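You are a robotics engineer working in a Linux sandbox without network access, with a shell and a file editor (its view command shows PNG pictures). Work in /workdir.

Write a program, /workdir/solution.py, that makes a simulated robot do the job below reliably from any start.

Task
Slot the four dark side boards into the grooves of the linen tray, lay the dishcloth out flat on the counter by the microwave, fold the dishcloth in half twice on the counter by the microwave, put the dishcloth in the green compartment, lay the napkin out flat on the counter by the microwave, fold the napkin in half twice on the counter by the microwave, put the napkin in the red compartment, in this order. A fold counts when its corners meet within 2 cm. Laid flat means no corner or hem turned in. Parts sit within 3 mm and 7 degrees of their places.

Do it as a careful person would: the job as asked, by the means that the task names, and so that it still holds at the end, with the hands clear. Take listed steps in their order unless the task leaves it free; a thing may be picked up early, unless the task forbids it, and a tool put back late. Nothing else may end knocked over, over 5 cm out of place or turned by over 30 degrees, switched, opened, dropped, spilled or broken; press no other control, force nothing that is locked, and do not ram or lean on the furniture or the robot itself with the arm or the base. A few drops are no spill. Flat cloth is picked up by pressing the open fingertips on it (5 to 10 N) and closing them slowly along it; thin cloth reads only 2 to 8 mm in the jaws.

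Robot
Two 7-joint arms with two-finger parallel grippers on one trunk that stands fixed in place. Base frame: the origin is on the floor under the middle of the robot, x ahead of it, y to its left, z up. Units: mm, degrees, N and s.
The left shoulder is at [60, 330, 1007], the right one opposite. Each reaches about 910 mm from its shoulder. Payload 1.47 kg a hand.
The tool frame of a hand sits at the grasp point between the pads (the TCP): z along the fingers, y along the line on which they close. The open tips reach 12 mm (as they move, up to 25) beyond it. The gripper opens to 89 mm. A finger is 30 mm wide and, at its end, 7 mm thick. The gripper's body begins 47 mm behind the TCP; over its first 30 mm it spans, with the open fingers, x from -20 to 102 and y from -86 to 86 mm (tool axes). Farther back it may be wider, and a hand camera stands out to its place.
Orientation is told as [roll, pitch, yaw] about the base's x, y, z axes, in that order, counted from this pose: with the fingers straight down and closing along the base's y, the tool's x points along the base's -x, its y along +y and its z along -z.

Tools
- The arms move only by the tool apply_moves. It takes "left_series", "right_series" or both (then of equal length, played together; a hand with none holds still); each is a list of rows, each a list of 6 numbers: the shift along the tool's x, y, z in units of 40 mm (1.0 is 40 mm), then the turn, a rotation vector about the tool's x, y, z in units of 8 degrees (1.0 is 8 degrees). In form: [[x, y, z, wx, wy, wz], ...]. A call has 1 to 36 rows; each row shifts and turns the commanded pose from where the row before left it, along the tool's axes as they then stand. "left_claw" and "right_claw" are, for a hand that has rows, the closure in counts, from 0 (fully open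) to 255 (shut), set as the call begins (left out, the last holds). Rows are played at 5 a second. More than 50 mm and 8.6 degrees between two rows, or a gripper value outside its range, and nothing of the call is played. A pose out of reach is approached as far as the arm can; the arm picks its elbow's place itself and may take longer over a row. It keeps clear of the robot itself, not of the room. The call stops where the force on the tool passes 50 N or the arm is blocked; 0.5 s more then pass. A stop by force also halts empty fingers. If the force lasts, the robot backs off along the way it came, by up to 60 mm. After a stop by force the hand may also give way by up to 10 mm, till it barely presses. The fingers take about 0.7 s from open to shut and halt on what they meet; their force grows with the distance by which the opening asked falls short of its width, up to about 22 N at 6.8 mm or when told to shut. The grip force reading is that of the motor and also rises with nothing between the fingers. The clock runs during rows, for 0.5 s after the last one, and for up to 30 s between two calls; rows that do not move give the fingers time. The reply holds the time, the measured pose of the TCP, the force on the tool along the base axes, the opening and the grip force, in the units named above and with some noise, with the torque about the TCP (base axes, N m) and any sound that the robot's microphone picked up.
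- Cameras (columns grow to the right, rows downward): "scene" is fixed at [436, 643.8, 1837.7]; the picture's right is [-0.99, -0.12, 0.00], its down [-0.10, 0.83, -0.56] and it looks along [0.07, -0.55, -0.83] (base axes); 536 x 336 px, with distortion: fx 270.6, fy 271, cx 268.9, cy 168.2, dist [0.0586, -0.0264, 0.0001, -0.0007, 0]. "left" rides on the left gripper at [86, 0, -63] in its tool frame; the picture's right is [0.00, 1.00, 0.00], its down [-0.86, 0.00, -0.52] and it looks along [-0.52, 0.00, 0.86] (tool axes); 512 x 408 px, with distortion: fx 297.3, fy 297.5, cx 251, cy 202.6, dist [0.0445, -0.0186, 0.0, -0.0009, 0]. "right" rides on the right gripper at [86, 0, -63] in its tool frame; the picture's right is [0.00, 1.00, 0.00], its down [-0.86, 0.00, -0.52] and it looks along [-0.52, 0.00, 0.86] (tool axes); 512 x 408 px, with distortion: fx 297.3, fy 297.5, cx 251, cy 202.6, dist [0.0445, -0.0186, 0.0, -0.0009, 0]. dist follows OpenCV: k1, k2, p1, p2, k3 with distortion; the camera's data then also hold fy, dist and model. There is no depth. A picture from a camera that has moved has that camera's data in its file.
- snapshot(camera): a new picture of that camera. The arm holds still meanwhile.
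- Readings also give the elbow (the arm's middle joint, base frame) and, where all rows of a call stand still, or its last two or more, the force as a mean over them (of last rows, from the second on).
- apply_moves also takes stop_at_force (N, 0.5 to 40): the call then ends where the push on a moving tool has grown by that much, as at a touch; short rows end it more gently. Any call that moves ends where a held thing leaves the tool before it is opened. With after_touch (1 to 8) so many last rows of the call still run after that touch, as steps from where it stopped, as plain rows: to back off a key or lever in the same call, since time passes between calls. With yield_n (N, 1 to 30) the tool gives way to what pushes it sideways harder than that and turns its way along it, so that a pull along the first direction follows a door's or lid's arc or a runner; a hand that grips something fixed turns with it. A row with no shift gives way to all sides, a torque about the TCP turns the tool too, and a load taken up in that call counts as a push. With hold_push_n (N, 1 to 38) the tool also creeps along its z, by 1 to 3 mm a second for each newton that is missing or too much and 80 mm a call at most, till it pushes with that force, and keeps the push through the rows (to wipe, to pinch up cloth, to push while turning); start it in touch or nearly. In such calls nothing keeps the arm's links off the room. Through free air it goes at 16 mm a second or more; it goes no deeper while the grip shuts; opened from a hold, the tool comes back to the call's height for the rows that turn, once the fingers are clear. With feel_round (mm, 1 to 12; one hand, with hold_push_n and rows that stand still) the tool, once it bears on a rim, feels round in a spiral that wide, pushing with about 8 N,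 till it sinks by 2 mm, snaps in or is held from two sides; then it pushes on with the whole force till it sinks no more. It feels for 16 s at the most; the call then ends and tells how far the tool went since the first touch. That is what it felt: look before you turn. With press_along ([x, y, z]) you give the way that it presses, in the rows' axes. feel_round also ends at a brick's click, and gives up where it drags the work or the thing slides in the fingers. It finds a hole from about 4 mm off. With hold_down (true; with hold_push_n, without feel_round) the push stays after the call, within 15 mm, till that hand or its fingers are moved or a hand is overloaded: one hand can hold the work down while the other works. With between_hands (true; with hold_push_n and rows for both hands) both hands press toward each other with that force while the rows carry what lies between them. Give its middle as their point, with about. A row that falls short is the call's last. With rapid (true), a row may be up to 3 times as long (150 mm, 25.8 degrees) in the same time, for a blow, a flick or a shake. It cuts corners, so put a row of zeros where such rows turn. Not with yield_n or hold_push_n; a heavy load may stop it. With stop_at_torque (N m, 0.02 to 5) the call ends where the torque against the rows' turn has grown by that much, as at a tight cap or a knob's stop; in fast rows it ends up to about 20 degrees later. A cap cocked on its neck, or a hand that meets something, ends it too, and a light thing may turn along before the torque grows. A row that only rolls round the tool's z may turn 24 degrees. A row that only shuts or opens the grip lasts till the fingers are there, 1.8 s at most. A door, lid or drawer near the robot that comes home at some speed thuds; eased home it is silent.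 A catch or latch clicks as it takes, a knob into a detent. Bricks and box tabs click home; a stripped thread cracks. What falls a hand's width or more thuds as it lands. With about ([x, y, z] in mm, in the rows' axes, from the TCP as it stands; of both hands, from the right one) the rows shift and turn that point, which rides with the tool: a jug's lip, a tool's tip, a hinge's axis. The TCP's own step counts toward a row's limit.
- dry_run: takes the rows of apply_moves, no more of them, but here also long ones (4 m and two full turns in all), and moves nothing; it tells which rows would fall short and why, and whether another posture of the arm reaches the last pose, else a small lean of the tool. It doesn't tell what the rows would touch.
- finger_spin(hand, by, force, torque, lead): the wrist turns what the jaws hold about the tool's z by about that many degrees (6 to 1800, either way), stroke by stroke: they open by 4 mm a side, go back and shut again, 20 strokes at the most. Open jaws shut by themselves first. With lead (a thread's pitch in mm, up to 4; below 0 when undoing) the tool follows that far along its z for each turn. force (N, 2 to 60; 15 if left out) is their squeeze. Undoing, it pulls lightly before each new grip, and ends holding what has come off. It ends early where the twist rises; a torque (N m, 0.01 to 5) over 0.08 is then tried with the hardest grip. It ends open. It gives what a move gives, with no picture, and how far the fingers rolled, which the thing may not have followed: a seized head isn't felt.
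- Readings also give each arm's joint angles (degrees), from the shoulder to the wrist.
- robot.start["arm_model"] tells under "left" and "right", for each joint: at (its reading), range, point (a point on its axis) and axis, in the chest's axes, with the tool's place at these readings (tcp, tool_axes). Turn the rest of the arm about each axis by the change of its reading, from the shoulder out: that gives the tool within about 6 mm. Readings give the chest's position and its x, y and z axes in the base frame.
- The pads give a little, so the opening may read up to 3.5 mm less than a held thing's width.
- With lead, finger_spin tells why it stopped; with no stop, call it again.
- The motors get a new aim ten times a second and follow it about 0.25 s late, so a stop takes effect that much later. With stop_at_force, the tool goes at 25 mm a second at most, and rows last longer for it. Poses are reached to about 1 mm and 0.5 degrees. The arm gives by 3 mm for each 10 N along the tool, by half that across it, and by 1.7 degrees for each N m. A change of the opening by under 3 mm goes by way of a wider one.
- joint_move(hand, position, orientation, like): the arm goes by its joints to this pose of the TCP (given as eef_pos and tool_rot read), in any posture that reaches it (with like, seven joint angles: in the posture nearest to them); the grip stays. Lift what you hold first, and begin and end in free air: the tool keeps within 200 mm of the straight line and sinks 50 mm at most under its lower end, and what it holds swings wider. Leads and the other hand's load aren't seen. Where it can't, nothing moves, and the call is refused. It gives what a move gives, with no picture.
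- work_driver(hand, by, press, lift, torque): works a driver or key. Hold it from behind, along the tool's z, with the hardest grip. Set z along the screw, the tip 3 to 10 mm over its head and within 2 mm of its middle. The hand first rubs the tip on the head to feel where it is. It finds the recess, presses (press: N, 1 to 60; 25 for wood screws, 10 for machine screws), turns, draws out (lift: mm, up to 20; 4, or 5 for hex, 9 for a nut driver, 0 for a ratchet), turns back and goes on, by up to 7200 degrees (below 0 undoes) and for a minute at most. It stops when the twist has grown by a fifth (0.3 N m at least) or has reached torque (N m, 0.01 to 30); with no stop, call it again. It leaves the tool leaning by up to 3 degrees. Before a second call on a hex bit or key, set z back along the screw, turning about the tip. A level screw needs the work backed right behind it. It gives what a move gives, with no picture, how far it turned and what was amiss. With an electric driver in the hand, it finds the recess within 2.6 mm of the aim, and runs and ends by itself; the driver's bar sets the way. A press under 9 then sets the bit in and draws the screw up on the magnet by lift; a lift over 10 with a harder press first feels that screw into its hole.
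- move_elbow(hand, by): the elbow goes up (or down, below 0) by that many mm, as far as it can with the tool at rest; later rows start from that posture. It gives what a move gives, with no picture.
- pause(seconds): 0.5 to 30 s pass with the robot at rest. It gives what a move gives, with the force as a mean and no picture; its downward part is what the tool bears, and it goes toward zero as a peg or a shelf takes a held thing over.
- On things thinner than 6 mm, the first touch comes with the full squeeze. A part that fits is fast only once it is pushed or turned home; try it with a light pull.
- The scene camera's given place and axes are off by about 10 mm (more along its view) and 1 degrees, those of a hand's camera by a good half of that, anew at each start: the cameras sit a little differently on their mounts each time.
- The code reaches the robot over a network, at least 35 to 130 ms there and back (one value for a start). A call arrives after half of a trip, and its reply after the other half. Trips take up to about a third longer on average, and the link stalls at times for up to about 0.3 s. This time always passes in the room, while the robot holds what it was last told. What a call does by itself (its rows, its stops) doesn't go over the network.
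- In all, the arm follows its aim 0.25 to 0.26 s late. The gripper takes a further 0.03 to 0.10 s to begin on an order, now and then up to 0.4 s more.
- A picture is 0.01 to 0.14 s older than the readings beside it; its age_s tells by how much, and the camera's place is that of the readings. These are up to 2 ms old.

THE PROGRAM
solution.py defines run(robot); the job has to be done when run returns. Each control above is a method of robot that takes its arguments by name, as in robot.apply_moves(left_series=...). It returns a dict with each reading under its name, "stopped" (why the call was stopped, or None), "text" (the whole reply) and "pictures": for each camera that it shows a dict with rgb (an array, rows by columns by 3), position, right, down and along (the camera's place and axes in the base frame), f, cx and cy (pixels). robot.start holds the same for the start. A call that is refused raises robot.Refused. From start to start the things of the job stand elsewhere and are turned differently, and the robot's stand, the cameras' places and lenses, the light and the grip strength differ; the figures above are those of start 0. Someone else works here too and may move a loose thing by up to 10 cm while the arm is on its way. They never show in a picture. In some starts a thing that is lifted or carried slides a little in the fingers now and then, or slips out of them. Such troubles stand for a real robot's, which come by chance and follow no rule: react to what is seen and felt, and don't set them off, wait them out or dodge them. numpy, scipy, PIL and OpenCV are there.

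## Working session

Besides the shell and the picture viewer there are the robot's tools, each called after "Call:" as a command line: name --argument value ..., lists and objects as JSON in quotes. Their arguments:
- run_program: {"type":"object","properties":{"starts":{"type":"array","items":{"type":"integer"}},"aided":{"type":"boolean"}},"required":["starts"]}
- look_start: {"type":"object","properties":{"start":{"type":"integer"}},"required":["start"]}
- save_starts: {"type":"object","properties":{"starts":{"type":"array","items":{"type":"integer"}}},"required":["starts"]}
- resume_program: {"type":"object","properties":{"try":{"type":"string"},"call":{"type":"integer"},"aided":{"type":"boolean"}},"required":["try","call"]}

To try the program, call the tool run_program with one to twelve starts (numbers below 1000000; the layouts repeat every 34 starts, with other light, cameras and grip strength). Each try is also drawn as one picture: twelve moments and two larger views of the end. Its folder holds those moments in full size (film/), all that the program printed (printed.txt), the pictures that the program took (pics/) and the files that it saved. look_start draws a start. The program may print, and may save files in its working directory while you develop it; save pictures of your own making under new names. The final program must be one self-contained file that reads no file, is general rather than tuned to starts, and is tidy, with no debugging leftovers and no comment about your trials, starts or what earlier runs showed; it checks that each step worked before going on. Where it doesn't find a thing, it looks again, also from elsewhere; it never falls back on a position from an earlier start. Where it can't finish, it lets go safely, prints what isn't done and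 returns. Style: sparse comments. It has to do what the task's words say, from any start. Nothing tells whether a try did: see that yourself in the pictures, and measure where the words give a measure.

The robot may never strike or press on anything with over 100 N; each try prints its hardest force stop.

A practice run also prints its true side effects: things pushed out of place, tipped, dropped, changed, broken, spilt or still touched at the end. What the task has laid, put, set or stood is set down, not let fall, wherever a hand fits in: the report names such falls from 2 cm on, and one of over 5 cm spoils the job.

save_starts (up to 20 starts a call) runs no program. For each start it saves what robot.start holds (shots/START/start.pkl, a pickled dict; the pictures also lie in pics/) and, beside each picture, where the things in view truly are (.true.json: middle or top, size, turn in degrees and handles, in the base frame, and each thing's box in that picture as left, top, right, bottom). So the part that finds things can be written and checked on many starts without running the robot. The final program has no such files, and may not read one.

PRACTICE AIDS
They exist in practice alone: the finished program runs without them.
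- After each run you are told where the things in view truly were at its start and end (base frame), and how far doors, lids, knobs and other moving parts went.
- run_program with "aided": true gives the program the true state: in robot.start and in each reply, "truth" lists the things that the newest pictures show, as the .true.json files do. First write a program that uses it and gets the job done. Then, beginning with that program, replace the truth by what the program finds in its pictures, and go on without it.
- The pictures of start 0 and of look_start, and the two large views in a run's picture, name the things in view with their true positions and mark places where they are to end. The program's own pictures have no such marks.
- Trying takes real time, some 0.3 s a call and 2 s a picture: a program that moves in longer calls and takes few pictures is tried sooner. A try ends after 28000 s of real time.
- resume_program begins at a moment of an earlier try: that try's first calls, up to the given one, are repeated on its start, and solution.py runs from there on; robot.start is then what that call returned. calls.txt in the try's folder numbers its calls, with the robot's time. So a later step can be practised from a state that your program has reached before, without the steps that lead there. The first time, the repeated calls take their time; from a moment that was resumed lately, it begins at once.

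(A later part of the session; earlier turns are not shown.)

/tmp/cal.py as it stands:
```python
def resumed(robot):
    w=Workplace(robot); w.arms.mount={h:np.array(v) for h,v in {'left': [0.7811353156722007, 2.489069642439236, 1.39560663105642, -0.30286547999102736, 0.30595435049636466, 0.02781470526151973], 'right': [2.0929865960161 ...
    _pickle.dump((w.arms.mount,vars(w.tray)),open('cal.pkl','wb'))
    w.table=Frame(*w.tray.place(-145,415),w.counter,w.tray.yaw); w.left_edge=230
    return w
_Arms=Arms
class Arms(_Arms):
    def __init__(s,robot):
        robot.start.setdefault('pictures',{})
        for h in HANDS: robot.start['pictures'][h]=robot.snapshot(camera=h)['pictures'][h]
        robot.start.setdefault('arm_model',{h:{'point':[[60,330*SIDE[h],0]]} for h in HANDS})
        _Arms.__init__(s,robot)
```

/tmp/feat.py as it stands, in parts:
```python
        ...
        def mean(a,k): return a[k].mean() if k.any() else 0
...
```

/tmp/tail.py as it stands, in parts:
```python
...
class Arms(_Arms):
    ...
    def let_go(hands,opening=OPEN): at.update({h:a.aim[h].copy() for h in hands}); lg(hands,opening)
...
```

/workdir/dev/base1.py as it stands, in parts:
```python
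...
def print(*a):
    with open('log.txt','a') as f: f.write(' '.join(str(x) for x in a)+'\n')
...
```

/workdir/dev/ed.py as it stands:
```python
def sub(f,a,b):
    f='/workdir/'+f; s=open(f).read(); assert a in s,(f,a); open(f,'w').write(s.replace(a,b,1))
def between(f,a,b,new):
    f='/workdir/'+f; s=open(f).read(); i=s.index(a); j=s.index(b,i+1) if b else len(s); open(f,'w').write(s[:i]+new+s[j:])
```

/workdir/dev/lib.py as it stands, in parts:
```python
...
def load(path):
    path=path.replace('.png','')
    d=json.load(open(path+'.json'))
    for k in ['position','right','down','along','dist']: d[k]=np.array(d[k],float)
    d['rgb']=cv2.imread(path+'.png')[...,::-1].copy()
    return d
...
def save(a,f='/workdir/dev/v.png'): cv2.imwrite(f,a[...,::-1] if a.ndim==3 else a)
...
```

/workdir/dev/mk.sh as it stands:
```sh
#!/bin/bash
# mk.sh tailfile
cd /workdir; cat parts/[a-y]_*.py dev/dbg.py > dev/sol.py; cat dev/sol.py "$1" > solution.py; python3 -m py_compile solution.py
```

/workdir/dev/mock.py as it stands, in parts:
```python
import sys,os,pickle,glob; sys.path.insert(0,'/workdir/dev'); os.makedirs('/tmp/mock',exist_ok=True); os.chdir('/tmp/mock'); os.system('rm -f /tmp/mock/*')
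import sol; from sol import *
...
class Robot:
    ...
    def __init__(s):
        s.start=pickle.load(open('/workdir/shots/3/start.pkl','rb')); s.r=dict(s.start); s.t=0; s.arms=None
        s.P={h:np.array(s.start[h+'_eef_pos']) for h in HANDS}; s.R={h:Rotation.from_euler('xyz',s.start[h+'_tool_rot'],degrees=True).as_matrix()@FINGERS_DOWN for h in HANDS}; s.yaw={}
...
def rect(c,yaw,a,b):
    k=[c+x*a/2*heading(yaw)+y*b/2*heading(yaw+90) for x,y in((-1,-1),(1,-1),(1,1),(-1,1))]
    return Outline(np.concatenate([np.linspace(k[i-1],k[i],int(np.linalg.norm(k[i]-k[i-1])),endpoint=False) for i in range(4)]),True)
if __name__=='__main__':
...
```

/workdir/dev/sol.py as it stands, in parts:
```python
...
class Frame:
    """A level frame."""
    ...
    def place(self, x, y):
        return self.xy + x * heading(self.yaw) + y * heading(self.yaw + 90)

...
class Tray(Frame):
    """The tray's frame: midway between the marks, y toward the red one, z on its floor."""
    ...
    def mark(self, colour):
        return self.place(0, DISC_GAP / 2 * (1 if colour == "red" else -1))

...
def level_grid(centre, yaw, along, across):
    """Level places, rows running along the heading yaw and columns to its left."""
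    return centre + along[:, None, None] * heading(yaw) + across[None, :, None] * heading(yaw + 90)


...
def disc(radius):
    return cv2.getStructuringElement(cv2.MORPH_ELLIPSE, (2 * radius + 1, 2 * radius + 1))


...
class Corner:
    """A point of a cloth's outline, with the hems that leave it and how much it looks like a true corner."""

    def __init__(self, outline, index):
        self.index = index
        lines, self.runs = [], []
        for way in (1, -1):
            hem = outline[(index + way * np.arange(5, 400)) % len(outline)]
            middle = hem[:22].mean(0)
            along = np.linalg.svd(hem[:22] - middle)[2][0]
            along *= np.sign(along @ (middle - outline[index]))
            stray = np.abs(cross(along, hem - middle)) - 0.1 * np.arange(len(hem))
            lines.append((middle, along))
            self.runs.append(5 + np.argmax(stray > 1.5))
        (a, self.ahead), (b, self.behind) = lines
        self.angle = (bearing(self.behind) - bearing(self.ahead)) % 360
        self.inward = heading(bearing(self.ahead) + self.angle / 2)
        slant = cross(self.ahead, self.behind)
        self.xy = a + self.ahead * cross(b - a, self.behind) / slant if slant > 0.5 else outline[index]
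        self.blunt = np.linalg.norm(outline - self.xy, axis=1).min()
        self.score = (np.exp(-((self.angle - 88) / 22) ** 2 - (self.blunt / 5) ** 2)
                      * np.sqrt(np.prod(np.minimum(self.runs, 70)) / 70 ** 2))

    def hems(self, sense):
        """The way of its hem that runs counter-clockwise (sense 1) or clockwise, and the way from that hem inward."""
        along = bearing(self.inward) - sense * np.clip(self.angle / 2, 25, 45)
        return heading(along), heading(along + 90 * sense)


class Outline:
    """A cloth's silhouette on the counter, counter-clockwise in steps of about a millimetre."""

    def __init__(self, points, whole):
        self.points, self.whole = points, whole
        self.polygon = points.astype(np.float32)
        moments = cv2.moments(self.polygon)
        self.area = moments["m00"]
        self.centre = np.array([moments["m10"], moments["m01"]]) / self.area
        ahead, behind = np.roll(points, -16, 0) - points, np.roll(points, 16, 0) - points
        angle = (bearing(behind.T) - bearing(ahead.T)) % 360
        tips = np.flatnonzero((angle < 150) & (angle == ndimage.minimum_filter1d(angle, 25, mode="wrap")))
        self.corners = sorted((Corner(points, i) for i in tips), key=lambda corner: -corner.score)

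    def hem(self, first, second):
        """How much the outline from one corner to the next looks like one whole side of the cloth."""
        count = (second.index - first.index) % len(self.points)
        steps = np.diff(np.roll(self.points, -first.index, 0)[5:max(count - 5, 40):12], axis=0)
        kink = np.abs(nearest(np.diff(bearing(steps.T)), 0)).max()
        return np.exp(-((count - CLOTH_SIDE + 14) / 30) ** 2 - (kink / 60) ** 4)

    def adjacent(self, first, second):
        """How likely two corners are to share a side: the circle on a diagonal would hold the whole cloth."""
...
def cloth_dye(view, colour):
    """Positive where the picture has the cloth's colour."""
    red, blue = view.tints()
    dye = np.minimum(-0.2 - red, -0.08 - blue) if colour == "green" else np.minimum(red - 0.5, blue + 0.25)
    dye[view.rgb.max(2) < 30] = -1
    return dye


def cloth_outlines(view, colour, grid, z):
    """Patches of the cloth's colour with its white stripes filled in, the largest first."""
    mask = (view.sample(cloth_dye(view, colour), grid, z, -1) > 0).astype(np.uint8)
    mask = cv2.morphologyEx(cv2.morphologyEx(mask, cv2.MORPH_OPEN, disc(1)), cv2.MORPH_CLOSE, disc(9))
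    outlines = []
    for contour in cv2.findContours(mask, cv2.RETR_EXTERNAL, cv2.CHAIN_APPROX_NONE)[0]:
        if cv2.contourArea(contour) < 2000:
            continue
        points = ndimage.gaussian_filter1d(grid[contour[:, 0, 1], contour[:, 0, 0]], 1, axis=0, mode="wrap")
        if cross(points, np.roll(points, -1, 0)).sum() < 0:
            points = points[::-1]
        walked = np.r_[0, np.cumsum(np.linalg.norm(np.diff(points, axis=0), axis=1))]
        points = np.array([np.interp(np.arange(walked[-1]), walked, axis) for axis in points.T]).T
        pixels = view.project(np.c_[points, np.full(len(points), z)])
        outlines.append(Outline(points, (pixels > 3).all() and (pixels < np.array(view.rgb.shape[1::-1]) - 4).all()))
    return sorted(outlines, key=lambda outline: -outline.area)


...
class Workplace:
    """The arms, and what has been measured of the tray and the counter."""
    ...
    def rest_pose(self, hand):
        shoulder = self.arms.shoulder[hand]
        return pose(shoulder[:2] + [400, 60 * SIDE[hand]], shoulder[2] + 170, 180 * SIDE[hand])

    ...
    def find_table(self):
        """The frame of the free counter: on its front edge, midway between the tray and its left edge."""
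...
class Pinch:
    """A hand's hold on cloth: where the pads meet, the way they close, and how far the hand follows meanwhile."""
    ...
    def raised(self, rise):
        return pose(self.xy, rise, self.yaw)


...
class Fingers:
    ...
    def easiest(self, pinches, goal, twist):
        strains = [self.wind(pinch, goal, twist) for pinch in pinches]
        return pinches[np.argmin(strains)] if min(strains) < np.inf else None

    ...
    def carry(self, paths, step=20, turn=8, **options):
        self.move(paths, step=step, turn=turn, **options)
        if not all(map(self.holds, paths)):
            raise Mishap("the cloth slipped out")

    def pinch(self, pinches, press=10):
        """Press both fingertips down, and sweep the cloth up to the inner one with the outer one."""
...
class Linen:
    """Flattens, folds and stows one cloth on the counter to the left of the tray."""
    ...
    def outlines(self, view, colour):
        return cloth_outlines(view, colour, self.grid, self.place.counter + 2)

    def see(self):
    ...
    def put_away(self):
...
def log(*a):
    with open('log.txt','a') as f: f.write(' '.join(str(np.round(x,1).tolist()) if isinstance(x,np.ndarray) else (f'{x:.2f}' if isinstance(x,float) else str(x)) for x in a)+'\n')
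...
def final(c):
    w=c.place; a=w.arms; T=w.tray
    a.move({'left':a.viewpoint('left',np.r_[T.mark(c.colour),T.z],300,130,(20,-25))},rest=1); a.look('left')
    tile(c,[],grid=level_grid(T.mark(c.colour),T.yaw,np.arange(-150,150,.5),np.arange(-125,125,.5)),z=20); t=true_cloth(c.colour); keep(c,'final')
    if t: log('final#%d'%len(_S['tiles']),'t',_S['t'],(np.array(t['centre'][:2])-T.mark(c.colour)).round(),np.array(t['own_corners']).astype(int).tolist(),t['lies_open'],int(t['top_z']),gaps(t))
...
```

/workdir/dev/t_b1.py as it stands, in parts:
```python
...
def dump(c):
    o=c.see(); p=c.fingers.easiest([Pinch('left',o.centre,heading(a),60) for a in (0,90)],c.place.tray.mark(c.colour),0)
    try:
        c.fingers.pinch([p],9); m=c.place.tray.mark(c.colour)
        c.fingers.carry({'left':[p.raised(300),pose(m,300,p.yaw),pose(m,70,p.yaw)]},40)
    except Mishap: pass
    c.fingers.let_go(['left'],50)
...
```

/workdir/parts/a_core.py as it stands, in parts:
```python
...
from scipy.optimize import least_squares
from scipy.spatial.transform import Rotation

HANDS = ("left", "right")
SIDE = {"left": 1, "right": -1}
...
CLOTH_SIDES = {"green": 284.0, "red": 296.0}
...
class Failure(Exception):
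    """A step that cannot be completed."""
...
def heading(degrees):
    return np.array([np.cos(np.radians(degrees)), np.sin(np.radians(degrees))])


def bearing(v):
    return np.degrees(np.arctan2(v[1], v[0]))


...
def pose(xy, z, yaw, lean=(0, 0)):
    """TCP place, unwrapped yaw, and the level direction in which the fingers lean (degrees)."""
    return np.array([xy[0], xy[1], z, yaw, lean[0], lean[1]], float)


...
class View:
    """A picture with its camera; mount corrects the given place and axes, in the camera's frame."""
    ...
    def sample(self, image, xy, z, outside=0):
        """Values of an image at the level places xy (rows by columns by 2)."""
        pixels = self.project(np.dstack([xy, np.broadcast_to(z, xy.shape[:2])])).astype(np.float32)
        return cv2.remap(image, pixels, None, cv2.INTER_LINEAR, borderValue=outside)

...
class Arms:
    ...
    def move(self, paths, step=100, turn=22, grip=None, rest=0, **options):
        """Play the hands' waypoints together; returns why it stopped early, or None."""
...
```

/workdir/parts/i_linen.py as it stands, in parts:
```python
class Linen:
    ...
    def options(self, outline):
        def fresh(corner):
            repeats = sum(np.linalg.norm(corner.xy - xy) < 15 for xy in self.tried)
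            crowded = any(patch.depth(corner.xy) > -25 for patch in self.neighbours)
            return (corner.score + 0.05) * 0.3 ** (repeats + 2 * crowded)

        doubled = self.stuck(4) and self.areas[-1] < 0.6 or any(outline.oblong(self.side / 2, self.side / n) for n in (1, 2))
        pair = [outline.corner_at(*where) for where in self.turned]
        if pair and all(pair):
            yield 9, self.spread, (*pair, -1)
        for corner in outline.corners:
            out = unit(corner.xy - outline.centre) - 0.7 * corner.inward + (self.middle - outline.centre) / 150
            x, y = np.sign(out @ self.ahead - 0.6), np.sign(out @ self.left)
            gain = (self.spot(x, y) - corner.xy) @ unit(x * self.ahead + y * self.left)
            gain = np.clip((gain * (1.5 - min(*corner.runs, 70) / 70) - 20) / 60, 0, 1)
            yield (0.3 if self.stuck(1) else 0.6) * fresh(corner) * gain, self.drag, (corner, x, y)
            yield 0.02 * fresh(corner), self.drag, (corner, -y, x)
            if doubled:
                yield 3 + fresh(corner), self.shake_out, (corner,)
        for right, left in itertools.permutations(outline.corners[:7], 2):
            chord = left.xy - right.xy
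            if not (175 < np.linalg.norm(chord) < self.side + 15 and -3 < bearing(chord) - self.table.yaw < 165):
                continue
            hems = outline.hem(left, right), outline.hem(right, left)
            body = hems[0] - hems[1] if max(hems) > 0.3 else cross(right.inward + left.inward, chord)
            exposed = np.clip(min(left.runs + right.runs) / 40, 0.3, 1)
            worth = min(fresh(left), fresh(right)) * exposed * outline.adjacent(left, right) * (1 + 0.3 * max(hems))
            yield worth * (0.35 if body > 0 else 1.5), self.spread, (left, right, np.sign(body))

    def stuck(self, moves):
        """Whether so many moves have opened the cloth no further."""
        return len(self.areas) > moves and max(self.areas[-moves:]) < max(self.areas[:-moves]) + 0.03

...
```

Call:
run_program --starts '[14,33,7,15,0]' --aided true

```text
start 14: the program ran to its end; ended at 54 s after 24 calls; force stops 0; side effects: none; picture: runs/050_start14/film.png
truly, at the start (base frame, mm): side board middle [454.0, -439.0, 942.0], turned 5.0 degrees; side board middle [457.0, -473.0, 942.0], turned 5.0 degrees; side board middle [460.0, -507.0, 942.0], turned 5.0 degrees; side board middle [463.0, -540.0, 942.0], turned 5.0 degrees; dishcloth middle [581.0, 100.0, 929.0], its own corners [[541.0, 193.0, 929.0], [648.0, 129.0, 911.0], [643.0, 96.0, 920.0], [466.0, 121.0, 911.0]], 26% lying open; counter by the microwave top [580.0, 200.0, 910.0], turned -90.0 degrees; green compartment top [452.0, -292.0, 926.0], turned -90.0 degrees; napkin middle [725.0, 343.0, 933.0], its own corners [[736.0, 319.0, 911.0], [701.0, 238.0, 913.0], [746.0, 274.0, 911.0], [726.0, 427.0, 911.0]], 20% lying open; red compartment top [452.0, -98.0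, 926.0], turned -90.0 degrees; linen tray middle [455.0, -195.0, 933.0], turned -90.0 degrees; slotted rack middle [458.0, -490.0, 918.0], turned -85.0 degrees; bread slice middle [660.0, -163.0, 928.0]; bread slice middle [662.0, -319.0, 928.0]
truly, at the end (base frame, mm): side board middle [454.0, -439.0, 942.0], turned 5.0 degrees; side board middle [457.0, -473.0, 942.0], turned 5.0 degrees; side board middle [460.0, -507.0, 942.0], turned 5.0 degrees; side board middle [463.0, -540.0, 942.0], turned 5.0 degrees; dishcloth middle [581.0, 100.0, 929.0], its own corners [[541.0, 193.0, 929.0], [648.0, 129.0, 911.0], [643.0, 96.0, 920.0], [466.0, 121.0, 911.0]], 26% lying open; counter by the microwave top [580.0, 200.0, 910.0], turned -90.0 degrees; green compartment top [452.0, -292.0, 926.0], turned -90.0 degrees; red compartment top [452.0, -98.0, 926.0], turned -90.0 degrees; slotted rack middle [458.0, -490.0, 918.0], turned -85.0 degrees; linen tray middle [455.0, -195.0, 933.0], turned -90.0 degrees; bread slice middle [662.0, -319.0, 928.0]; cheddar strip middle [503.0, -622.0, 920.0], turned 2.0 degrees; cheddar strip middle [407.0, -622.0, 920.0], turned -2.0 degrees; high heat spatula middle [750.0, -505.0, 926.0], turned 177.0 degrees; bread slice middle [660.0, -163.0, 928.0]; plastic board middle [720.0, -240.0, 915.0], turned -90.0 degrees
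truly, parts that move: left cabinet drawer slides from 0 (shut) to 475 (open) mm: 0 at the start, 0 to 0 on the way, 0 at the end; microwave door turns from 0 (shut) to 100 (open) degrees: 0 at the start, 0 to 0 on the way, 0 at the end; microwave timer dial turns from 0 (shut) to 300 (open) degrees: 0 at the start, 0 to 0 on the way, 0 at the end; microwave power dial turns from 0 (shut) to 180 (open) degrees: 180 at the start, 180 to 180 on the way, 180 at the end; middle cabinet drawer slides from 0 (shut) to 475 (open) mm: 0 at the start, 0 to 0 on the way, 0 at the end

start 33: the program ran to its end; ended at 49 s after 24 calls; force stops 0; side effects: none; picture: runs/050_start33/film.png
truly, at the start (base frame, mm): side board middle [516.0, -280.0, 942.0], turned 2.0 degrees; side board middle [517.0, -314.0, 942.0], turned 2.0 degrees; side board middle [518.0, -348.0, 942.0], turned 2.0 degrees; side board middle [520.0, -382.0, 942.0], turned 2.0 degrees; dishcloth middle [631.0, 250.0, 929.0], its own corners [[591.0, 343.0, 929.0], [698.0, 279.0, 911.0], [693.0, 246.0, 920.0], [516.0, 271.0, 911.0]], 26% lying open; counter by the microwave top [630.0, 350.0, 910.0], turned -90.0 degrees; green compartment top [502.0, -142.0, 926.0], turned -90.0 degrees; napkin middle [775.0, 493.0, 933.0], its own corners [[786.0, 469.0, 911.0], [751.0, 388.0, 913.0], [796.0, 424.0, 911.0], [776.0, 577.0, 911.0]], 20% lying open; red compartment top [502.0, 52.0, 926.0], turned -90.0 degrees; linen tray middle [505.0, -45.0, 933.0], turned -90.0 degrees
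truly, at the end (base frame, mm): side board middle [516.0, -280.0, 942.0], turned 2.0 degrees; side board middle [517.0, -314.0, 942.0], turned 2.0 degrees; side board middle [518.0, -348.0, 942.0], turned 2.0 degrees; side board middle [520.0, -382.0, 942.0], turned 2.0 degrees; dishcloth middle [631.0, 250.0, 929.0], its own corners [[591.0, 343.0, 929.0], [698.0, 279.0, 911.0], [693.0, 246.0, 920.0], [516.0, 271.0, 911.0]], 26% lying open; counter by the microwave top [630.0, 350.0, 910.0], turned -90.0 degrees; green compartment top [502.0, -142.0, 926.0], turned -90.0 degrees; napkin middle [775.0, 493.0, 933.0], its own corners [[786.0, 469.0, 911.0], [751.0, 388.0, 913.0], [796.0, 424.0, 911.0], [776.0, 577.0, 911.0]], 20% lying open; red compartment top [502.0, 52.0, 926.0], turned -90.0 degrees; cheddar strip middle [457.0, -472.0, 920.0], turned -2.0 degrees; slotted rack middle [518.0, -331.0, 918.0], turned -88.0 degrees; cheddar strip middle [553.0, -472.0, 920.0], turned 2.0 degrees; ham strip middle [457.0, -544.0, 921.0], turned -2.0 degrees; ham strip middle [553.0, -544.0, 921.0], turned 2.0 degrees; filling tray middle [505.0, -580.0, 914.0], turned -90.0 degrees; tomato slice middle [457.0, -616.0, 921.0], turned -2.0 degrees
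truly, parts that move: left cabinet drawer slides from 0 (shut) to 475 (open) mm: 0 at the start, 0 to 0 on the way, 0 at the end; microwave timer dial turns from 0 (shut) to 300 (open) degrees: 0 at the start, 0 to 0 on the way, 0 at the end; microwave power dial turns from 0 (shut) to 180 (open) degrees: 180 at the start, 180 to 180 on the way, 180 at the end; microwave door turns from 0 (shut) to 100 (open) degrees: 0 at the start, 0 to 0 on the way, 0 at the end; middle cabinet drawer slides from 0 (shut) to 475 (open) mm: 0 at the start, 0 to 0 on the way, 0 at the end

start 7: the program ran to its end; ended at 52 s after 25 calls; force stops 0; side effects: none; picture: runs/050_start7/film.png
truly, at the start (base frame, mm): side board middle [539.0, -344.0, 942.0], turned -2.0 degrees; side board middle [538.0, -378.0, 942.0], turned -2.0 degrees; side board middle [537.0, -412.0, 942.0], turned -2.0 degrees; side board middle [536.0, -446.0, 942.0], turned -2.0 degrees; dishcloth middle [681.0, 200.0, 929.0], its own corners [[641.0, 293.0, 929.0], [749.0, 229.0, 911.0], [743.0, 196.0, 920.0], [566.0, 221.0, 911.0]], 26% lying open; counter by the microwave top [680.0, 300.0, 910.0], turned -90.0 degrees; green compartment top [552.0, -192.0, 926.0], turned -90.0 degrees; napkin middle [825.0, 443.0, 933.0], its own corners [[836.0, 419.0, 911.0], [801.0, 338.0, 913.0], [846.0, 374.0, 911.0], [826.0, 527.0, 911.0]], 20% lying open; red compartment top [552.0, 2.0, 926.0], turned -90.0 degrees; linen tray middle [555.0, -95.0, 933.0], turned -90.0 degrees; slotted rack middle [538.0, -395.0, 918.0], turned -92.0 degrees
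truly, at the end (base frame, mm): side board middle [539.0, -344.0, 942.0], turned -2.0 degrees; side board middle [538.0, -378.0, 942.0], turned -2.0 degrees; side board middle [537.0, -412.0, 942.0], turned -2.0 degrees; side board middle [536.0, -446.0, 942.0], turned -2.0 degrees; dishcloth middle [681.0, 200.0, 929.0], its own corners [[641.0, 293.0, 929.0], [749.0, 229.0, 911.0], [743.0, 196.0, 920.0], [566.0, 221.0, 911.0]], 26% lying open; counter by the microwave top [680.0, 300.0, 910.0], turned -90.0 degrees; green compartment top [552.0, -192.0, 926.0], turned -90.0 degrees; napkin middle [825.0, 443.0, 933.0], its own corners [[836.0, 419.0, 911.0], [801.0, 338.0, 913.0], [846.0, 374.0, 911.0], [826.0, 527.0, 911.0]], 20% lying open; red compartment top [552.0, 2.0, 926.0], turned -90.0 degrees; slotted rack middle [538.0, -395.0, 918.0], turned -92.0 degrees; cheddar strip middle [507.0, -522.0, 920.0], turned -2.0 degrees; cheddar strip middle [603.0, -522.0, 920.0], turned 2.0 degrees; ham strip middle [507.0, -594.0, 921.0], turned -2.0 degrees; ham strip middle [603.0, -594.0, 921.0], turned 2.0 degrees; filling tray middle [555.0, -630.0, 914.0], turned -90.0 degrees; tomato slice middle [507.0, -666.0, 921.0], turned -2.0 degrees
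truly, parts that move: left cabinet drawer slides from 0 (shut) to 475 (open) mm: 0 at the start, 0 to 0 on the way, 0 at the end; microwave timer dial turns from 0 (shut) to 300 (open) degrees: 0 at the start, 0 to 0 on the way, 0 at the end; microwave power dial turns from 0 (shut) to 180 (open) degrees: 180 at the start, 180 to 180 on the way, 180 at the end; microwave door turns from 0 (shut) to 100 (open) degrees: 0 at the start, 0 to 0 on the way, 0 at the end; middle cabinet drawer slides from 0 (shut) to 475 (open) mm: 0 at the start, 0 to 0 on the way, 0 at the end

start 15: the program ran to its end; ended at 52 s after 24 calls; force stops 0; side effects: none; picture: runs/050_start15/film.png
truly, at the start (base frame, mm): side board middle [441.0, -349.0, 942.0], turned -3.0 degrees; side board middle [439.0, -383.0, 942.0], turned -3.0 degrees; side board middle [437.0, -417.0, 942.0], turned -3.0 degrees; side board middle [435.0, -451.0, 942.0], turned -3.0 degrees; dishcloth middle [581.0, 200.0, 929.0], its own corners [[541.0, 293.0, 929.0], [649.0, 229.0, 911.0], [643.0, 196.0, 920.0], [466.0, 221.0, 911.0]], 26% lying open; counter by the microwave top [580.0, 300.0, 910.0], turned -90.0 degrees; green compartment top [452.0, -192.0, 926.0], turned -90.0 degrees; napkin middle [725.0, 443.0, 933.0], its own corners [[736.0, 419.0, 911.0], [701.0, 338.0, 913.0], [746.0, 374.0, 911.0], [726.0, 527.0, 911.0]], 20% lying open; red compartment top [452.0, 2.0, 926.0], turned -90.0 degrees; linen tray middle [455.0, -95.0, 933.0], turned -90.0 degrees; slotted rack middle [438.0, -400.0, 918.0], turned -93.0 degrees; bread slice middle [662.0, -219.0, 928.0]; bread slice middle [660.0, -63.0, 928.0]; plastic board middle [720.0, -140.0, 915.0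], turned -90.0 degrees
truly, at the end (base frame, mm): side board middle [441.0, -349.0, 942.0], turned -3.0 degrees; side board middle [439.0, -383.0, 942.0], turned -3.0 degrees; side board middle [437.0, -417.0, 942.0], turned -3.0 degrees; side board middle [435.0, -451.0, 942.0], turned -3.0 degrees; dishcloth middle [581.0, 200.0, 929.0], its own corners [[541.0, 293.0, 929.0], [649.0, 229.0, 911.0], [643.0, 196.0, 920.0], [466.0, 221.0, 911.0]], 26% lying open; counter by the microwave top [580.0, 300.0, 910.0], turned -90.0 degrees; green compartment top [452.0, -192.0, 926.0], turned -90.0 degrees; napkin middle [725.0, 443.0, 933.0], its own corners [[736.0, 419.0, 911.0], [701.0, 338.0, 913.0], [746.0, 374.0, 911.0], [726.0, 527.0, 911.0]], 20% lying open; red compartment top [452.0, 2.0, 926.0], turned -90.0 degrees; slotted rack middle [438.0, -400.0, 918.0], turned -93.0 degrees; cheddar strip middle [503.0, -522.0, 920.0], turned 2.0 degrees; cheddar strip middle [407.0, -522.0, 920.0], turned -2.0 degrees; ham strip middle [503.0, -594.0, 921.0], turned 2.0 degrees; ham strip middle [407.0, -594.0, 921.0], turned -2.0 degrees; filling tray middle [455.0, -630.0, 914.0], turned -90.0 degrees; high heat spatula middle [750.0, -405.0, 926.0], turned 177.0 degrees
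truly, parts that move: left cabinet drawer slides from 0 (shut) to 475 (open) mm: 0 at the start, 0 to 0 on the way, 0 at the end; microwave timer dial turns from 0 (shut) to 300 (open) degrees: 0 at the start, 0 to 0 on the way, 0 at the end; microwave power dial turns from 0 (shut) to 180 (open) degrees: 180 at the start, 180 to 180 on the way, 180 at the end; microwave door turns from 0 (shut) to 100 (open) degrees: 0 at the start, 0 to 0 on the way, 0 at the end; middle cabinet drawer slides from 0 (shut) to 475 (open) mm: 0 at the start, 0 to 0 on the way, 0 at the end

start 0: the program ran to its end; ended at 52 s after 24 calls; force stops 0; side effects: none; picture: runs/050_start0/film.png
truly, at the start (base frame, mm): side board middle [509.0, -393.0, 942.0], turned -4.0 degrees; side board middle [506.0, -427.0, 942.0], turned -4.0 degrees; side board middle [504.0, -461.0, 942.0], turned -4.0 degrees; side board middle [501.0, -495.0, 942.0], turned -4.0 degrees; dishcloth middle [631.0, 150.0, 929.0], its own corners [[591.0, 243.0, 929.0], [699.0, 179.0, 911.0], [693.0, 146.0, 920.0], [516.0, 171.0, 911.0]], 26% lying open; counter by the microwave top [630.0, 250.0, 910.0], turned -90.0 degrees; green compartment top [502.0, -242.0, 926.0], turned -90.0 degrees; napkin middle [775.0, 393.0, 933.0], its own corners [[786.0, 369.0, 911.0], [751.0, 288.0, 913.0], [796.0, 324.0, 911.0], [776.0, 477.0, 911.0]], 20% lying open; red compartment top [502.0, -48.0, 926.0], turned -90.0 degrees; linen tray middle [505.0, -145.0, 933.0], turned -90.0 degrees; slotted rack middle [505.0, -444.0, 918.0], turned -94.0 degrees
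truly, at the end (base frame, mm): side board middle [509.0, -393.0, 942.0], turned -4.0 degrees; side board middle [506.0, -427.0, 942.0], turned -4.0 degrees; side board middle [504.0, -461.0, 942.0], turned -4.0 degrees; side board middle [501.0, -495.0, 942.0], turned -4.0 degrees; dishcloth middle [631.0, 150.0, 929.0], its own corners [[591.0, 243.0, 929.0], [699.0, 179.0, 911.0], [693.0, 146.0, 920.0], [516.0, 171.0, 911.0]], 26% lying open; counter by the microwave top [630.0, 250.0, 910.0], turned -90.0 degrees; green compartment top [502.0, -242.0, 926.0], turned -90.0 degrees; napkin middle [775.0, 393.0, 933.0], its own corners [[786.0, 369.0, 911.0], [751.0, 288.0, 913.0], [796.0, 324.0, 911.0], [776.0, 477.0, 911.0]], 20% lying open; red compartment top [502.0, -48.0, 926.0], turned -90.0 degrees; slotted rack middle [505.0, -444.0, 918.0], turned -94.0 degrees; cheddar strip middle [457.0, -572.0, 920.0], turned -2.0 degrees; cheddar strip middle [553.0, -572.0, 920.0], turned 2.0 degrees; linen tray middle [505.0, -145.0, 933.0], turned -90.0 degrees; ham strip middle [457.0, -644.0, 921.0], turned -2.0 degrees; ham strip middle [553.0, -644.0, 921.0], turned 2.0 degrees; bread slice middle [712.0, -269.0, 928.0]
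truly, parts that move: left cabinet drawer slides from 0 (shut) to 475 (open) mm: 0 at the start, 0 to 0 on the way, 0 at the end; microwave timer dial turns from 0 (shut) to 300 (open) degrees: 0 at the start, 0 to 0 on the way, 0 at the end; microwave door turns from 0 (shut) to 100 (open) degrees: 0 at the start, 0 to 0 on the way, 0 at the end; microwave power dial turns from 0 (shut) to 180 (open) degrees: 180 at the start, 180 to 180 on the way, 180 at the end; middle cabinet drawer slides from 0 (shut) to 475 (open) mm: 0 at the start, 0 to 0 on the way, 0 at the end
```

```bash
cd /workdir && for s in 14 33; do echo == $s; cut -c1-140 runs/050_start$s/log.txt; done; for s in 7 15 0; do echo == $s; grep -E "SHORT|STOP|Error" runs/050_start$s/log.txt | cut -c1-200; grep -B1 -E "^(under|shut)" runs/050_start$s/log.txt | cut -c1-140; done
```

```text
== 14
11.60 (2, 1, 132, [3, -84, -102, 180, -23, 56, -158]) (1, 1, 461, [118, 22, -51, 112, -19, 44, 173])
under
14.10 (1, 1, 155, [15, -87, -83, 176, -17, 54, -132]) (1, 1, 466, [118, 20, -52, 110, -19, 47, 172])
raised
15.30 (1, 1, 167, [20, -81, -68, 174, -13, 54, -112]) (1, 0, 464, [120, 20, -52, 111, -20, 47, 174])
16.30 (0, 0, 161, [17, -82, -68, 175, -13, 56, -113]) (1, 1, 461, [121, 19, -52, 112, -21, 47, 175])
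17.50 (1, 1, 157, [14, -83, -68, 176, -14, 58, -114]) (1, 1, 459, [121, 20, -52, 112, -21, 47, 176])
18.80 (1, 1, 153, [12, -83, -69, 177, -14, 59, -115]) (2, 1, 457, [125, 21, -55, 113, -19, 46, 175])
shut
21.40 (1, 0, 278, [24, -78, -40, 153, 10, 91, -79]) (1, 1, 551, [114, 16, -50, 86, 12, 84, 153])
24.60 (2, 1, 499, [100, -38, -96, 102, 12, 76, -88]) (2, 1, 632, [63, 47, -43, 47, 37, 84, 123])
28.10 (2, 1, 177, [24, -72, -64, 172, -1, 46, -124]) (1, 1, 465, [133, 35, -72, 112, -1, 41, 159])
31.40 (1, 1, 405, [49, -46, -52, 126, 15, 81, -86]) (2, 1, 634, [79, 39, -49, 45, 30, 102, 136])
39.90 (1, 0, 510, [71, 22, -28, 94, 66, 38, -90]) (2, 1, 412, [80, -49, -57, 121, -45, 82, 125])
42.10 (3, 1, 423, [81, 16, -22, 112, 88, 14, -116]) (1, 1, 258, [60, -69, -47, 152, -57, 74, 132])
laid
43.30 (2, 1, 423, [81, 16, -22, 112, 87, 14, -116]) (1, 0, 258, [60, -69, -47, 152, -57, 74, 132])
46.40 (2, 0, 459, [86, 6, -28, 109, 49, 20, -80]) (2, 1, 353, [64, -63, -35, 134, -44, 87, 128])
47.30 (3, 1, 442, [86, -5, -30, 115, 36, 22, -73]) (4, 1, 392, [63, -64, -35, 125, -44, 93, 121])
51.20 (2, 1, 533, [45, -24, -4, 92, -16, 95, 38]) (1, 1, 531, [101, -54, -52, 89, -48, 120, 34])
untwisted [101, -54, -52, 89, -48, 120, 34] r t 54.10 rt 98 [459.7, -390.8, 1178.0, -179.9, 0.3, 0.3] F [-0.7, -0.4, -0.1] w 88.80 0.00 q [3
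== 33
8.80 (1, 1, 191, [24, -85, -99, 169, -20, 46, -156]) (1, 1, 511, [90, 26, -25, 98, -25, 48, 174])
under
11.20 (1, 0, 215, [32, -81, -84, 165, -12, 47, -136]) (1, 0, 517, [90, 26, -25, 97, -25, 50, 172])
raised
12.40 (2, 0, 226, [33, -70, -72, 163, -9, 49, -118]) (1, 1, 514, [91, 25, -25, 98, -26, 50, 174])
13.30 (2, 1, 220, [31, -71, -72, 164, -10, 50, -119]) (1, 0, 510, [92, 24, -25, 99, -26, 50, 175])
14.60 (2, 1, 215, [29, -72, -72, 165, -10, 51, -119]) (1, 1, 508, [92, 24, -25, 100, -26, 50, 176])
15.90 (1, 1, 211, [28, -72, -73, 166, -11, 51, -120]) (1, 1, 506, [95, 25, -28, 100, -25, 49, 176])
shut
18.50 (3, 1, 322, [29, -65, -48, 144, 8, 88, -87]) (3, 1, 597, [81, 24, -19, 69, 8, 88, 154])
21.60 (3, 0, 556, [114, -47, -106, 84, 5, 83, -85]) (2, 1, 633, [52, 45, -18, 48, 20, 65, 127])
25.20 (2, 1, 238, [38, -62, -71, 160, 2, 42, -130]) (2, 1, 516, [100, 29, -39, 98, -20, 46, 169])
28.50 (1, 1, 456, [59, -38, -65, 114, 16, 85, -92]) (2, 1, 633, [68, 36, -25, 48, 16, 86, 139])
37.00 (1, 1, 386, [87, 2, -48, 123, 74, 30, -117]) (3, 1, 366, [58, -24, -33, 134, -26, 53, 129])
38.20 (2, 1, 351, [88, -1, -44, 129, 83, 23, -127]) (2, 1, 318, [54, -29, -29, 144, -31, 47, 134])
laid
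39.30 (2, 1, 351, [88, -1, -44, 129, 83, 23, -127]) (2, 1, 318, [54, -29, -29, 144, -31, 47, 134])
41.70 (3, 1, 396, [80, -13, -36, 125, 44, 25, -91]) (2, 1, 400, [57, -32, -25, 126, -26, 67, 130])
42.50 (5, 0, 395, [73, -22, -32, 127, 32, 31, -83]) (2, 1, 421, [55, -36, -27, 122, -27, 74, 124])
46.40 (4, 1, 525, [24, -27, -11, 94, -10, 91, 12]) (4, 1, 531, [83, -36, -58, 91, -32, 107, 20])
untwisted [83, -36, -58, 91, -32, 107, 20] r t 48.50 rt 94 [461.4, -393.9, 1178.2, -179.7, 0.3, -0.1] F [-0.3, -0.8, -0.3] w 88.40 0.20 q [2
== 7
9.50 (2, 1, 196, [44, -81, -98, 168, -14, 26, -158]) (0, 1, 493, [74, 22, -13, 103, -33, 45, 173])
under
--
17.30 (2, 0, 222, [44, -63, -73, 164, -4, 36, -120]) (1, 1, 485, [78, 19, -16, 105, -33, 47, 175])
shut
== 15
11.30 (1, 1, 132, [0, -93, -110, 179, -36, 61, -149]) (1, 2, 461, [119, 22, -52, 112, -19, 44, 174])
under
--
18.30 (1, 1, 153, [16, -91, -76, 176, -26, 62, -106]) (1, 1, 457, [125, 21, -55, 113, -19, 46, 175])
shut
== 0
9.20 (0, 1, 160, [25, -83, -100, 176, -20, 38, -156]) (0, 1, 475, [97, 21, -34, 108, -26, 44, 174])
under
--
16.40 (0, 1, 184, [29, -72, -70, 171, -10, 45, -116]) (1, 0, 469, [104, 19, -38, 110, -26, 46, 175])
shut
```

```bash
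cd /workdir && cat > /tmp/e3.py <<'P'
import sys; sys.path.insert(0,'/workdir/dev')
from ed import *
sub('parts/d_clothsee.py','def __init__(self, outline, index):','def __init__(self, outline, index, whiteness):')
between('parts/d_clothsee.py','        self.blunt = ','    def hems(self','''        self.score = self.likeness(outline, whiteness(self.xy))

    def likeness(self, outline, whiteness):
        """The odds that it is one of the cloth's own corners: square, sharp, far out, and with little of the stripes."""
        x, y = np.mgrid[-24:51, -24:51]
        local = Frame(*self.xy, 0, bearing(self.inward) - 45).local(outline)
        inside = cv2.fillPoly(np.zeros(x.shape, np.uint8), [np.rint(local + 24).astype(np.int32)], 1)
        misfit = (inside != (np.minimum(x, y) >= 0))[np.hypot(x, y) < 50].mean()
        blunt = min(np.linalg.norm(local, axis=1).min(), 8)
        return expit(2.8 - 0.7 * np.log(misfit + 0.01) - self.angle / 26 - 0.42 * blunt
                     + np.linalg.norm(local.mean(0)) / 68 - 2 * np.sqrt(whiteness))

''')
sub('parts/d_clothsee.py','def __init__(self, points, whole):','def __init__(self, points, whole, stripes):')
sub('parts/d_clothsee.py','''        self.points, self.whole = points, whole
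''','''        self.points, self.whole, self.stripes = points, whole, stripes
''')
sub('parts/d_clothsee.py','''(Corner(points, i) for i in tips), key=lambda corner: -corner.score)
''','''(Corner(points, i, self.whiteness) for i in tips), key=lambda corner: -corner.score)

    def whiteness(self, xy):
        """The stripes' share in a corner at xy, compared with their share in the whole."""
        return (np.linalg.norm(self.stripes - xy, axis=1) < 45).sum() / 1400 / (len(self.stripes) / self.area + 0.01)
''')
sub('parts/d_clothsee.py','''    mask = (view.sample(cloth_dye(view, colour), grid, z, -1) > 0).astype(np.uint8)
    mask = cv2.morphologyEx(cv2.morphologyEx(mask, cv2.MORPH_OPEN, disc(1)), cv2.MORPH_CLOSE, disc(9))
''','''    dyed = (view.sample(cloth_dye(view, colour), grid, z, -1) > 0).astype(np.uint8)
    mask = cv2.morphologyEx(cv2.morphologyEx(dyed, cv2.MORPH_OPEN, disc(1)), cv2.MORPH_CLOSE, disc(9))
    stripes = grid[cv2.erode(mask, disc(3)) > dyed]
''')
sub('parts/d_clothsee.py','''        outlines.append(Outline(points, (pixels > 3).all() and (pixels < np.array(view.rgb.shape[1::-1]) - 4).all()))''','''        whole = (pixels > 3).all() and (pixels < np.array(view.rgb.shape[1::-1]) - 4).all()
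        outlines.append(Outline(points, whole, stripes))''')
sub('parts/a_core.py','import Rotation\n','import Rotation\nfrom scipy.special import expit\n')
sub('dev/mock.py','for i in range(4)]),True)','for i in range(4)]),True,np.zeros((0,2)))')
P
python3 /tmp/e3.py; dev/mk.sh dev/t_k1.py; cat > /tmp/prep.py <<'P'
import sys,pickle,os; sys.path.insert(0,'/workdir/dev'); os.chdir('/tmp')
from sol import *
S=pickle.load(open('/tmp/set.pkl','rb')); O=[]
for s in S:
    T=s['table']; v=View(s['picture'],s['mount']); c=s['points'].mean(0)
    g=level_grid(c,0,np.arange(-260.,260),np.arange(-260.,260)); o=cloth_outlines(v,s['colour'],g,912)[0]
    O.append(dict(name=s['name'],colour=s['colour'],open=s['open'],C=s['C'],table=T,points=s['points'],stripes=o.stripes.astype(np.float32)))
pickle.dump(O,open('/tmp/set2.pkl','wb'))
P
python3 /tmp/prep.py; cat > dev/pairs.py <<'P'
import sys,pickle,os; sys.path.insert(0,'/workdir/dev'); os.chdir('/tmp')
from sol import *
S=pickle.load(open('/tmp/set2.pkl','rb')); R=[]
for s in S:
    if s['open']>0.9: continue
    o=Outline(s['points'],True,s['stripes']); C=s['C'][:,:2]; side=CLOTH_SIDES[s['colour']]
    def tid(c):
        d=np.linalg.norm(C-c.xy,axis=1); return int(d.argmin()) if d.min()<22 else None
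    for a,b in itertools.combinations(o.corners[:7],2):
        L=np.linalg.norm(a.xy-b.xy)
        if not 175<L<side+15: continue
        i,j=tid(a),tid(b); true=i is not None and j is not None
        R.append((a.score*b.score,o.adjacent(a,b),max(o.hem(a,b),o.hem(b,a)),L-side,true,true and (i+j)%2==1,true and i+j!=3,o.area/side**2,np.clip(min(a.runs+b.runs)/40,.3,1)))
R=np.array(R,float); np.save('/tmp/pairs.npy',R); print(R.shape,R[:,4:7].sum(0))
s=next(s for s in S if s['open']>0.97); print(s['C'])
P
python3 dev/pairs.py
```

```text
(5007, 9) [957. 707. 581.]
[[721. 463. 911.]
 [732. 178. 914.]
 [457. 158. 911.]
 [444. 438. 913.]]
```

```bash
cd /tmp && cat > p2.py <<'P'
import numpy as np
R=np.load('/tmp/pairs.npy'); pp,adj,hem,L,tr,ta,_,ar,ex=R.T
def tab(name,v,edges,k,y):
    print(name,' '.join('%g-%g:%d/%d=%.2f'%(a,b,y[m].sum(),m.sum(),y[m].mean()) for a,b in zip(edges,edges[1:]) for m in [k&(v>=a)&(v<b)] if m.any()))
A=np.ones(len(R),bool)
tab('pp->true',pp,[0,.05,.15,.3,.5,.7,1.01],A,tr)
tab('adj|true',adj,[0,.2,.44,.46,.79,.9,1.01],tr>0,ta)
tab('hem|true',hem,[0,.05,.3,.6,1.01],tr>0,ta)
w=pp*adj
tab('w',w,[0,.05,.1,.2,.3,.45,.6,.75,1.01],A,ta)
tab('w hem>.3',w,[0,.05,.1,.2,.3,.45,.6,.75,1.01],hem>.3,ta)
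tab('w hem<.3',w,[0,.05,.1,.2,.3,.45,.6,.75,1.01],hem<.3,ta)
tab('L',L,[-130,-90,-60,-40,-20,-10,0,5,15],w>.15,ta)
tab('area',ar,[0,.3,.45,.6,.75,.9],w>.3,ta)
P
python3 p2.py; cat /workdir/dev/pol.py
```

```text
pp->true 0-0.05:70/2160=0.03 0.05-0.15:85/1125=0.08 0.15-0.3:142/693=0.20 0.3-0.5:179/427=0.42 0.5-0.7:250/335=0.75 0.7-1.01:231/267=0.87
adj|true 0-0.2:4/30=0.13 0.2-0.44:16/51=0.31 0.44-0.46:15/23=0.65 0.46-0.79:68/157=0.43 0.79-0.9:338/430=0.79 0.9-1.01:266/266=1.00
hem|true 0-0.05:183/310=0.59 0.05-0.3:97/158=0.61 0.3-0.6:136/176=0.77 0.6-1.01:291/313=0.93
w 0-0.05:64/2644=0.02 0.05-0.1:42/736=0.06 0.1-0.2:49/693=0.07 0.2-0.3:68/224=0.30 0.3-0.45:126/241=0.52 0.45-0.6:145/216=0.67 0.6-0.75:184/215=0.86 0.75-1.01:29/38=0.76
w hem>.3 0-0.05:18/312=0.06 0.05-0.1:17/94=0.18 0.1-0.2:24/115=0.21 0.2-0.3:38/66=0.58 0.3-0.45:83/107=0.78 0.45-0.6:117/153=0.76 0.6-0.75:103/114=0.90 0.75-1.01:27/30=0.90
w hem<.3 0-0.05:46/2332=0.02 0.05-0.1:25/642=0.04 0.1-0.2:25/578=0.04 0.2-0.3:30/158=0.19 0.3-0.45:43/134=0.32 0.45-0.6:28/63=0.44 0.6-0.75:81/101=0.80 0.75-1.01:2/8=0.25
L -130--90:94/224=0.42 -90--60:62/198=0.31 -60--40:55/120=0.46 -40--20:164/247=0.66 -20--10:84/126=0.67 -10-0:78/132=0.59 0-5:34/70=0.49 5-15:2/40=0.05
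area 0-0.3:67/101=0.66 0.3-0.45:67/131=0.51 0.45-0.6:124/194=0.64 0.6-0.75:130/153=0.85 0.75-0.9:96/131=0.73
# pol.py runs : what the policy would do now
import sys; sys.path.insert(0,'/workdir/dev')
from mock import *
import collections,multiprocessing
def one(d):
  out=[]; c=None
  for f in sorted(glob.glob(d+'/k*.pkl')):
    k=pickle.load(open(f,'rb'))
    if k['kind']!='see' or not k['truth']: continue
    if c is None or c.colour!=k['colour']:
        R,w=setup(); t=k['tray']; w.table=Frame(*t['xy'],910,t['yaw']); w.tray=Tray(*w.table.place(145,-415),926,t['yaw']); c=Linen(w,k['colour']); n=0; start=dict(w.arms.aim)
    o=Outline(k['extra'],True); n+=1
    if k['folds'] or o.square(c.side,26): n=99
    if n>int(sys.argv[2]): continue
    tc=np.array(k['truth']['own_corners'])[:,:2]; v=View(k['picture'],k['mount'])
    c.neighbours=[p for x in CLOTH_SIDES.keys()-{c.colour} for p in c.outlines(v,x)]
    def name(d):
        e=np.linalg.norm(tc-d.xy,axis=1); return str(e.argmin()) if e.min()<22 else 'x'
    last=[]; sol.did=lambda a,wo,det: last.append((a,wo,det)); c.turned=[]; c.tried=[]; c.areas=c.areas[-1:]
    try: c.open_out(o)
    except Exception as e: out.append(repr(e)); continue
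    a,wo,det=last[-1]; nm=''.join(name(x) for x in det if hasattr(x,'xy'))
    tag=a[0].upper()+('+-'[int(det[2]<0)] if a=='spread' else '')+nm+('!' if 'x' in nm or len(nm)==2 and (int(nm[0])-int(nm[1]))%2==0 else '')
    if n>1: out.append('%d:%d %s'%(k['tile'],100*k['truth']['lies_open'],tag))
    else: out.append('|')
  return d.split('/')[-1].replace('_start','/')+' '+' '.join(out)
ds=[d for r in sys.argv[1].split(',') for d in sorted(glob.glob(f'/workdir/runs/{r}_start*'))]
with multiprocessing.Pool(4) as p: print('\n'.join(p.map(one,ds)))
```

```bash
cd /workdir && cat > /tmp/e4.py <<'P'
import sys; sys.path.insert(0,'/workdir/dev')
from ed import *
between('parts/i_linen.py','            exposed = np.clip','    def stuck(','''            odds = fresh(left) * fresh(right) * outline.adjacent(left, right) * (0.7 + 0.5 * max(hems))
            yield odds * (0.6 if body > 0 else 1), self.spread, (left, right, np.sign(body))

''')
sub('parts/i_linen.py','(0.3 if self.stuck(1) else 0.6) * fresh','(0.25 if self.stuck(1) else 0.5) * fresh')
sub('parts/i_linen.py','< self.side + 15 and','< self.side + 8 and')
sub('parts/i_linen.py','(corner.score + 0.05) * 0.3','(corner.score + 0.02) * 0.3')
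sub('dev/pol.py',"o=Outline(k['extra'],True); n+=1","o=c.outlines(View(k['picture'],k['mount']),c.colour)[0]; n+=1")
sub('dev/pol.py',"    if n>1: out.append('%d:%d %s'%(k['tile'],100*k['truth']['lies_open'],tag))\n    else: out.append('|')","    out.append('| '*(n==1)+'%d:%d %s/%d'%(k['tile'],100*k['truth']['lies_open'],tag,100*wo))")
P
python3 /tmp/e4.py; dev/mk.sh dev/t_k1.py; python3 dev/pol.py 049 4 | grep -v reach
```

```text
049/15 | 1:26 D0/31 2:71 S-01/45 | 15:20 D1/47 16:27 S-32/51 17:23 Dx!/11
049/2 | 1:26 D0/34 2:61 S-30/58
049/22 | 1:26 D0/32 2:40 D3/34 | 20:20 D1/47 21:27 S-21/48
049/26 | 1:26 D0/34 2:63 S-30/56
049/34 | 1:26 D3/32 2:59 S-30/26 3:59 S-30/26 4:76 S-30/50 | 21:20 D1/47
049/35 | 1:26 D0/31 2:30 S-xx!/27 3:60 D0/38 4:53 S+03/30 | 11:20 D1/47 12:27 S-21/55 13:28 S-01/25
049/37 | 1:26 D0/31 2:44 D3/34 3:44 S+32/20 4:50 D0/31 | 10:20 D1/47 11:21 D1/24 12:25 S-21/52
049/39 | 1:26 D3/31 2:71 S-01/45 | 23:20 D1/47 24:28 D3/44 25:30 D2/28 26:51 S-21/64
049/48 | 1:26 D3/33 2:40 S-02!/50 3:39 S-02!/37 4:45 Dx!/36 | 10:20 D1/48 11:28 S-32/51 12:22 Dx!/11 13:34 S-x1!/15
049/56 | 1:26 D3/29 2:57 S-30/32 3:59 D0/11 4:57 S+03/29 | 11:20 D1/48 12:27 S-32/49 13:25 D1/4 14:27 D0/23
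049/67 | 1:26 D3/30 2:30 S-13!/23 3:54 D0/41 4:59 D3/38 | 10:20 D1/47 11:27 S-32/51 12:25 S+0x!/11 13:37 D0/48
049/7 | 1:26 D0/33 2:70 S-01/47
```

```bash
cd /workdir && cat > dev/cal.sh <<'P'
#!/bin/bash
# cal.sh tail : build with all known calibrations inlined
cd /workdir; python3 - > /tmp/cal.py <<'Q'
import pickle
F={2:338.2,7:302.4,15:425.0,22:319.2,26:355.4,34:358.6,35:316.3,37:331.3,39:352.8,48:319.9,56:320.1,67:327.8}; D={}
for s,f in F.items():
    m,T=pickle.load(open('runs/049_start%d/cal.pkl'%s,'rb')); D[f]=(s,{h:v.round(3).tolist() for h,v in m.items()},[float(x) for x in (*T['xy'],T['z'],T['yaw'])])
print('_CAL=%r'%D)
print('''def quick(robot):
    w=Workplace(robot); s,m,T=_CAL[round(robot.start['pictures']['scene']['f'],1)]
    w.arms.mount={h:np.array(v) for h,v in m.items()}; w.tray=Tray(*T); w.counter=w.tray.z-16
    w.arms.move({h:w.rest_pose(h) for h in HANDS}); _pickle.dump((w.arms.mount,vars(w.tray)),open('cal.pkl','wb'))
    return w,s
class Enough(Exception): pass
def dump(c):
    o=c.see(); p=c.fingers.easiest([Pinch('left',o.centre,heading(a),60) for a in (0,90)],c.place.tray.mark(c.colour),0)
    try:
        c.fingers.pinch([p],9); m=c.place.tray.mark(c.colour)
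        c.fingers.carry({'left':[p.raised(300),pose(m,300,p.yaw),pose(m,70,p.yaw)]},60)
    except Mishap: pass
    c.fingers.let_go(['left'],50)
def limited(c,limit,slack=75):
    a=c.arms; n=[0]; oo=c.open_out; see=c.see
    def open_out(o):
        if n[0] or a.reading['clock']>limit: raise Enough
        oo(o)
    def see2():
        n[0]=max(n[0],c.folds)
        if a.reading['clock']>limit+slack: raise Failure('time')
        return see()
    c.open_out=open_out; c.see=see2
    try: c.put_away(); final(c)
    except Enough: log('NOTE enough')
''')
Q
cat /tmp/cal.py "$1" > /tmp/tail.py; dev/mk.sh /tmp/tail.py
P
chmod +x dev/cal.sh; cat > dev/t_b2.py <<'P'
def trial(robot):
    w,s=quick(robot); w.find_table()
    if s in (35,48,67): return limited(Linen(w,'green'),230,110)
    dump(Linen(w,'green')); limited(Linen(w,'red'),230,110)
P
dev/cal.sh dev/t_b2.py; grep -E "^see|  do|ends|w shut|w laid|final" runs/049_start22/log.txt | cut -c1-40 | tr '\n' ';' | cut -c1-1500
```

```text
see#1 t 32.00 18908 [[591, 243, 929], [6;  do spread 0.54 [[596.0, 237.0], [689.0;see#2 t 61.00 29475 [[685, 374, 924], [5;  do spread 0.46 [[466.0, 270.0], [682.0;see#3 t 91.20 68654 [[423, 420, 911], [4;  do iron 2.08 [[665.0, 141.0], -66.0];  do iron -0.48 [[685.0, 393.0], 66.0];see#4 t 118.40 75562 [[426, 423, 911], [;  ends [[564.2, 408.7], [552.5, 132.7]];see#5 t 155.60 38766 [[627, 290, 911], [;see#6 t 169.20 38593 [[624, 285, 912], [;see#7 t 185.20 38427 [[624, 285, 912], [;see#8 t 198.20 38388 [[624, 285, 912], [;see#9 t 211.90 38313 [[624, 285, 912], [;see#10 t 227.60 38426 [[624, 285, 912], ;see#11 t 241.60 38482 [[624, 285, 912], ;see#12 t 255.40 38348 [[624, 284, 912], ;see#13 t 271.70 38334 [[624, 284, 912], ;see#14 t 283.80 38164 [[625, 283, 912], ;  w shut [[615, 265, 913],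 [348, 270, 93;  w laid [[409, 275, 912], [416, 267, 94;see#16 t 329.60 18035 [[409, 275, 912], ;see#17 t 339.10 17830 [[342, 282, 907], ;see#18 t 355.90 17763 [[340, 282, 906], ;  w shut [[350, 277, 929], [347, 274, 94;  w laid [[462, -181, 976], [461, -184, ;final#19 t 395.10 [-2.0, 2.0] [[436, -17;see#20 t 404.20 15378 [[786, 369, 911], ;  do drag 0.45 [[752.0, 291.0], -1.0, -1;see#21 t 422.40 20649 [[533, 203, 911], ;  do spread 0.65 [[572.0, 155.0], [388.0;see#22 t 454.40 78618 [[416, 92, 911], [;  do iron -1.35 [[687.0, 136.0], -66.0];  do iron -10.11 [[661.0, 413.0], 66.0];see#23 t 481.40 80565 [[415, 93, 911], [;  ends [[521.5, 396.3], [557.1, 118.0]];see#24 t 517.50 40161 [[341, 294
```

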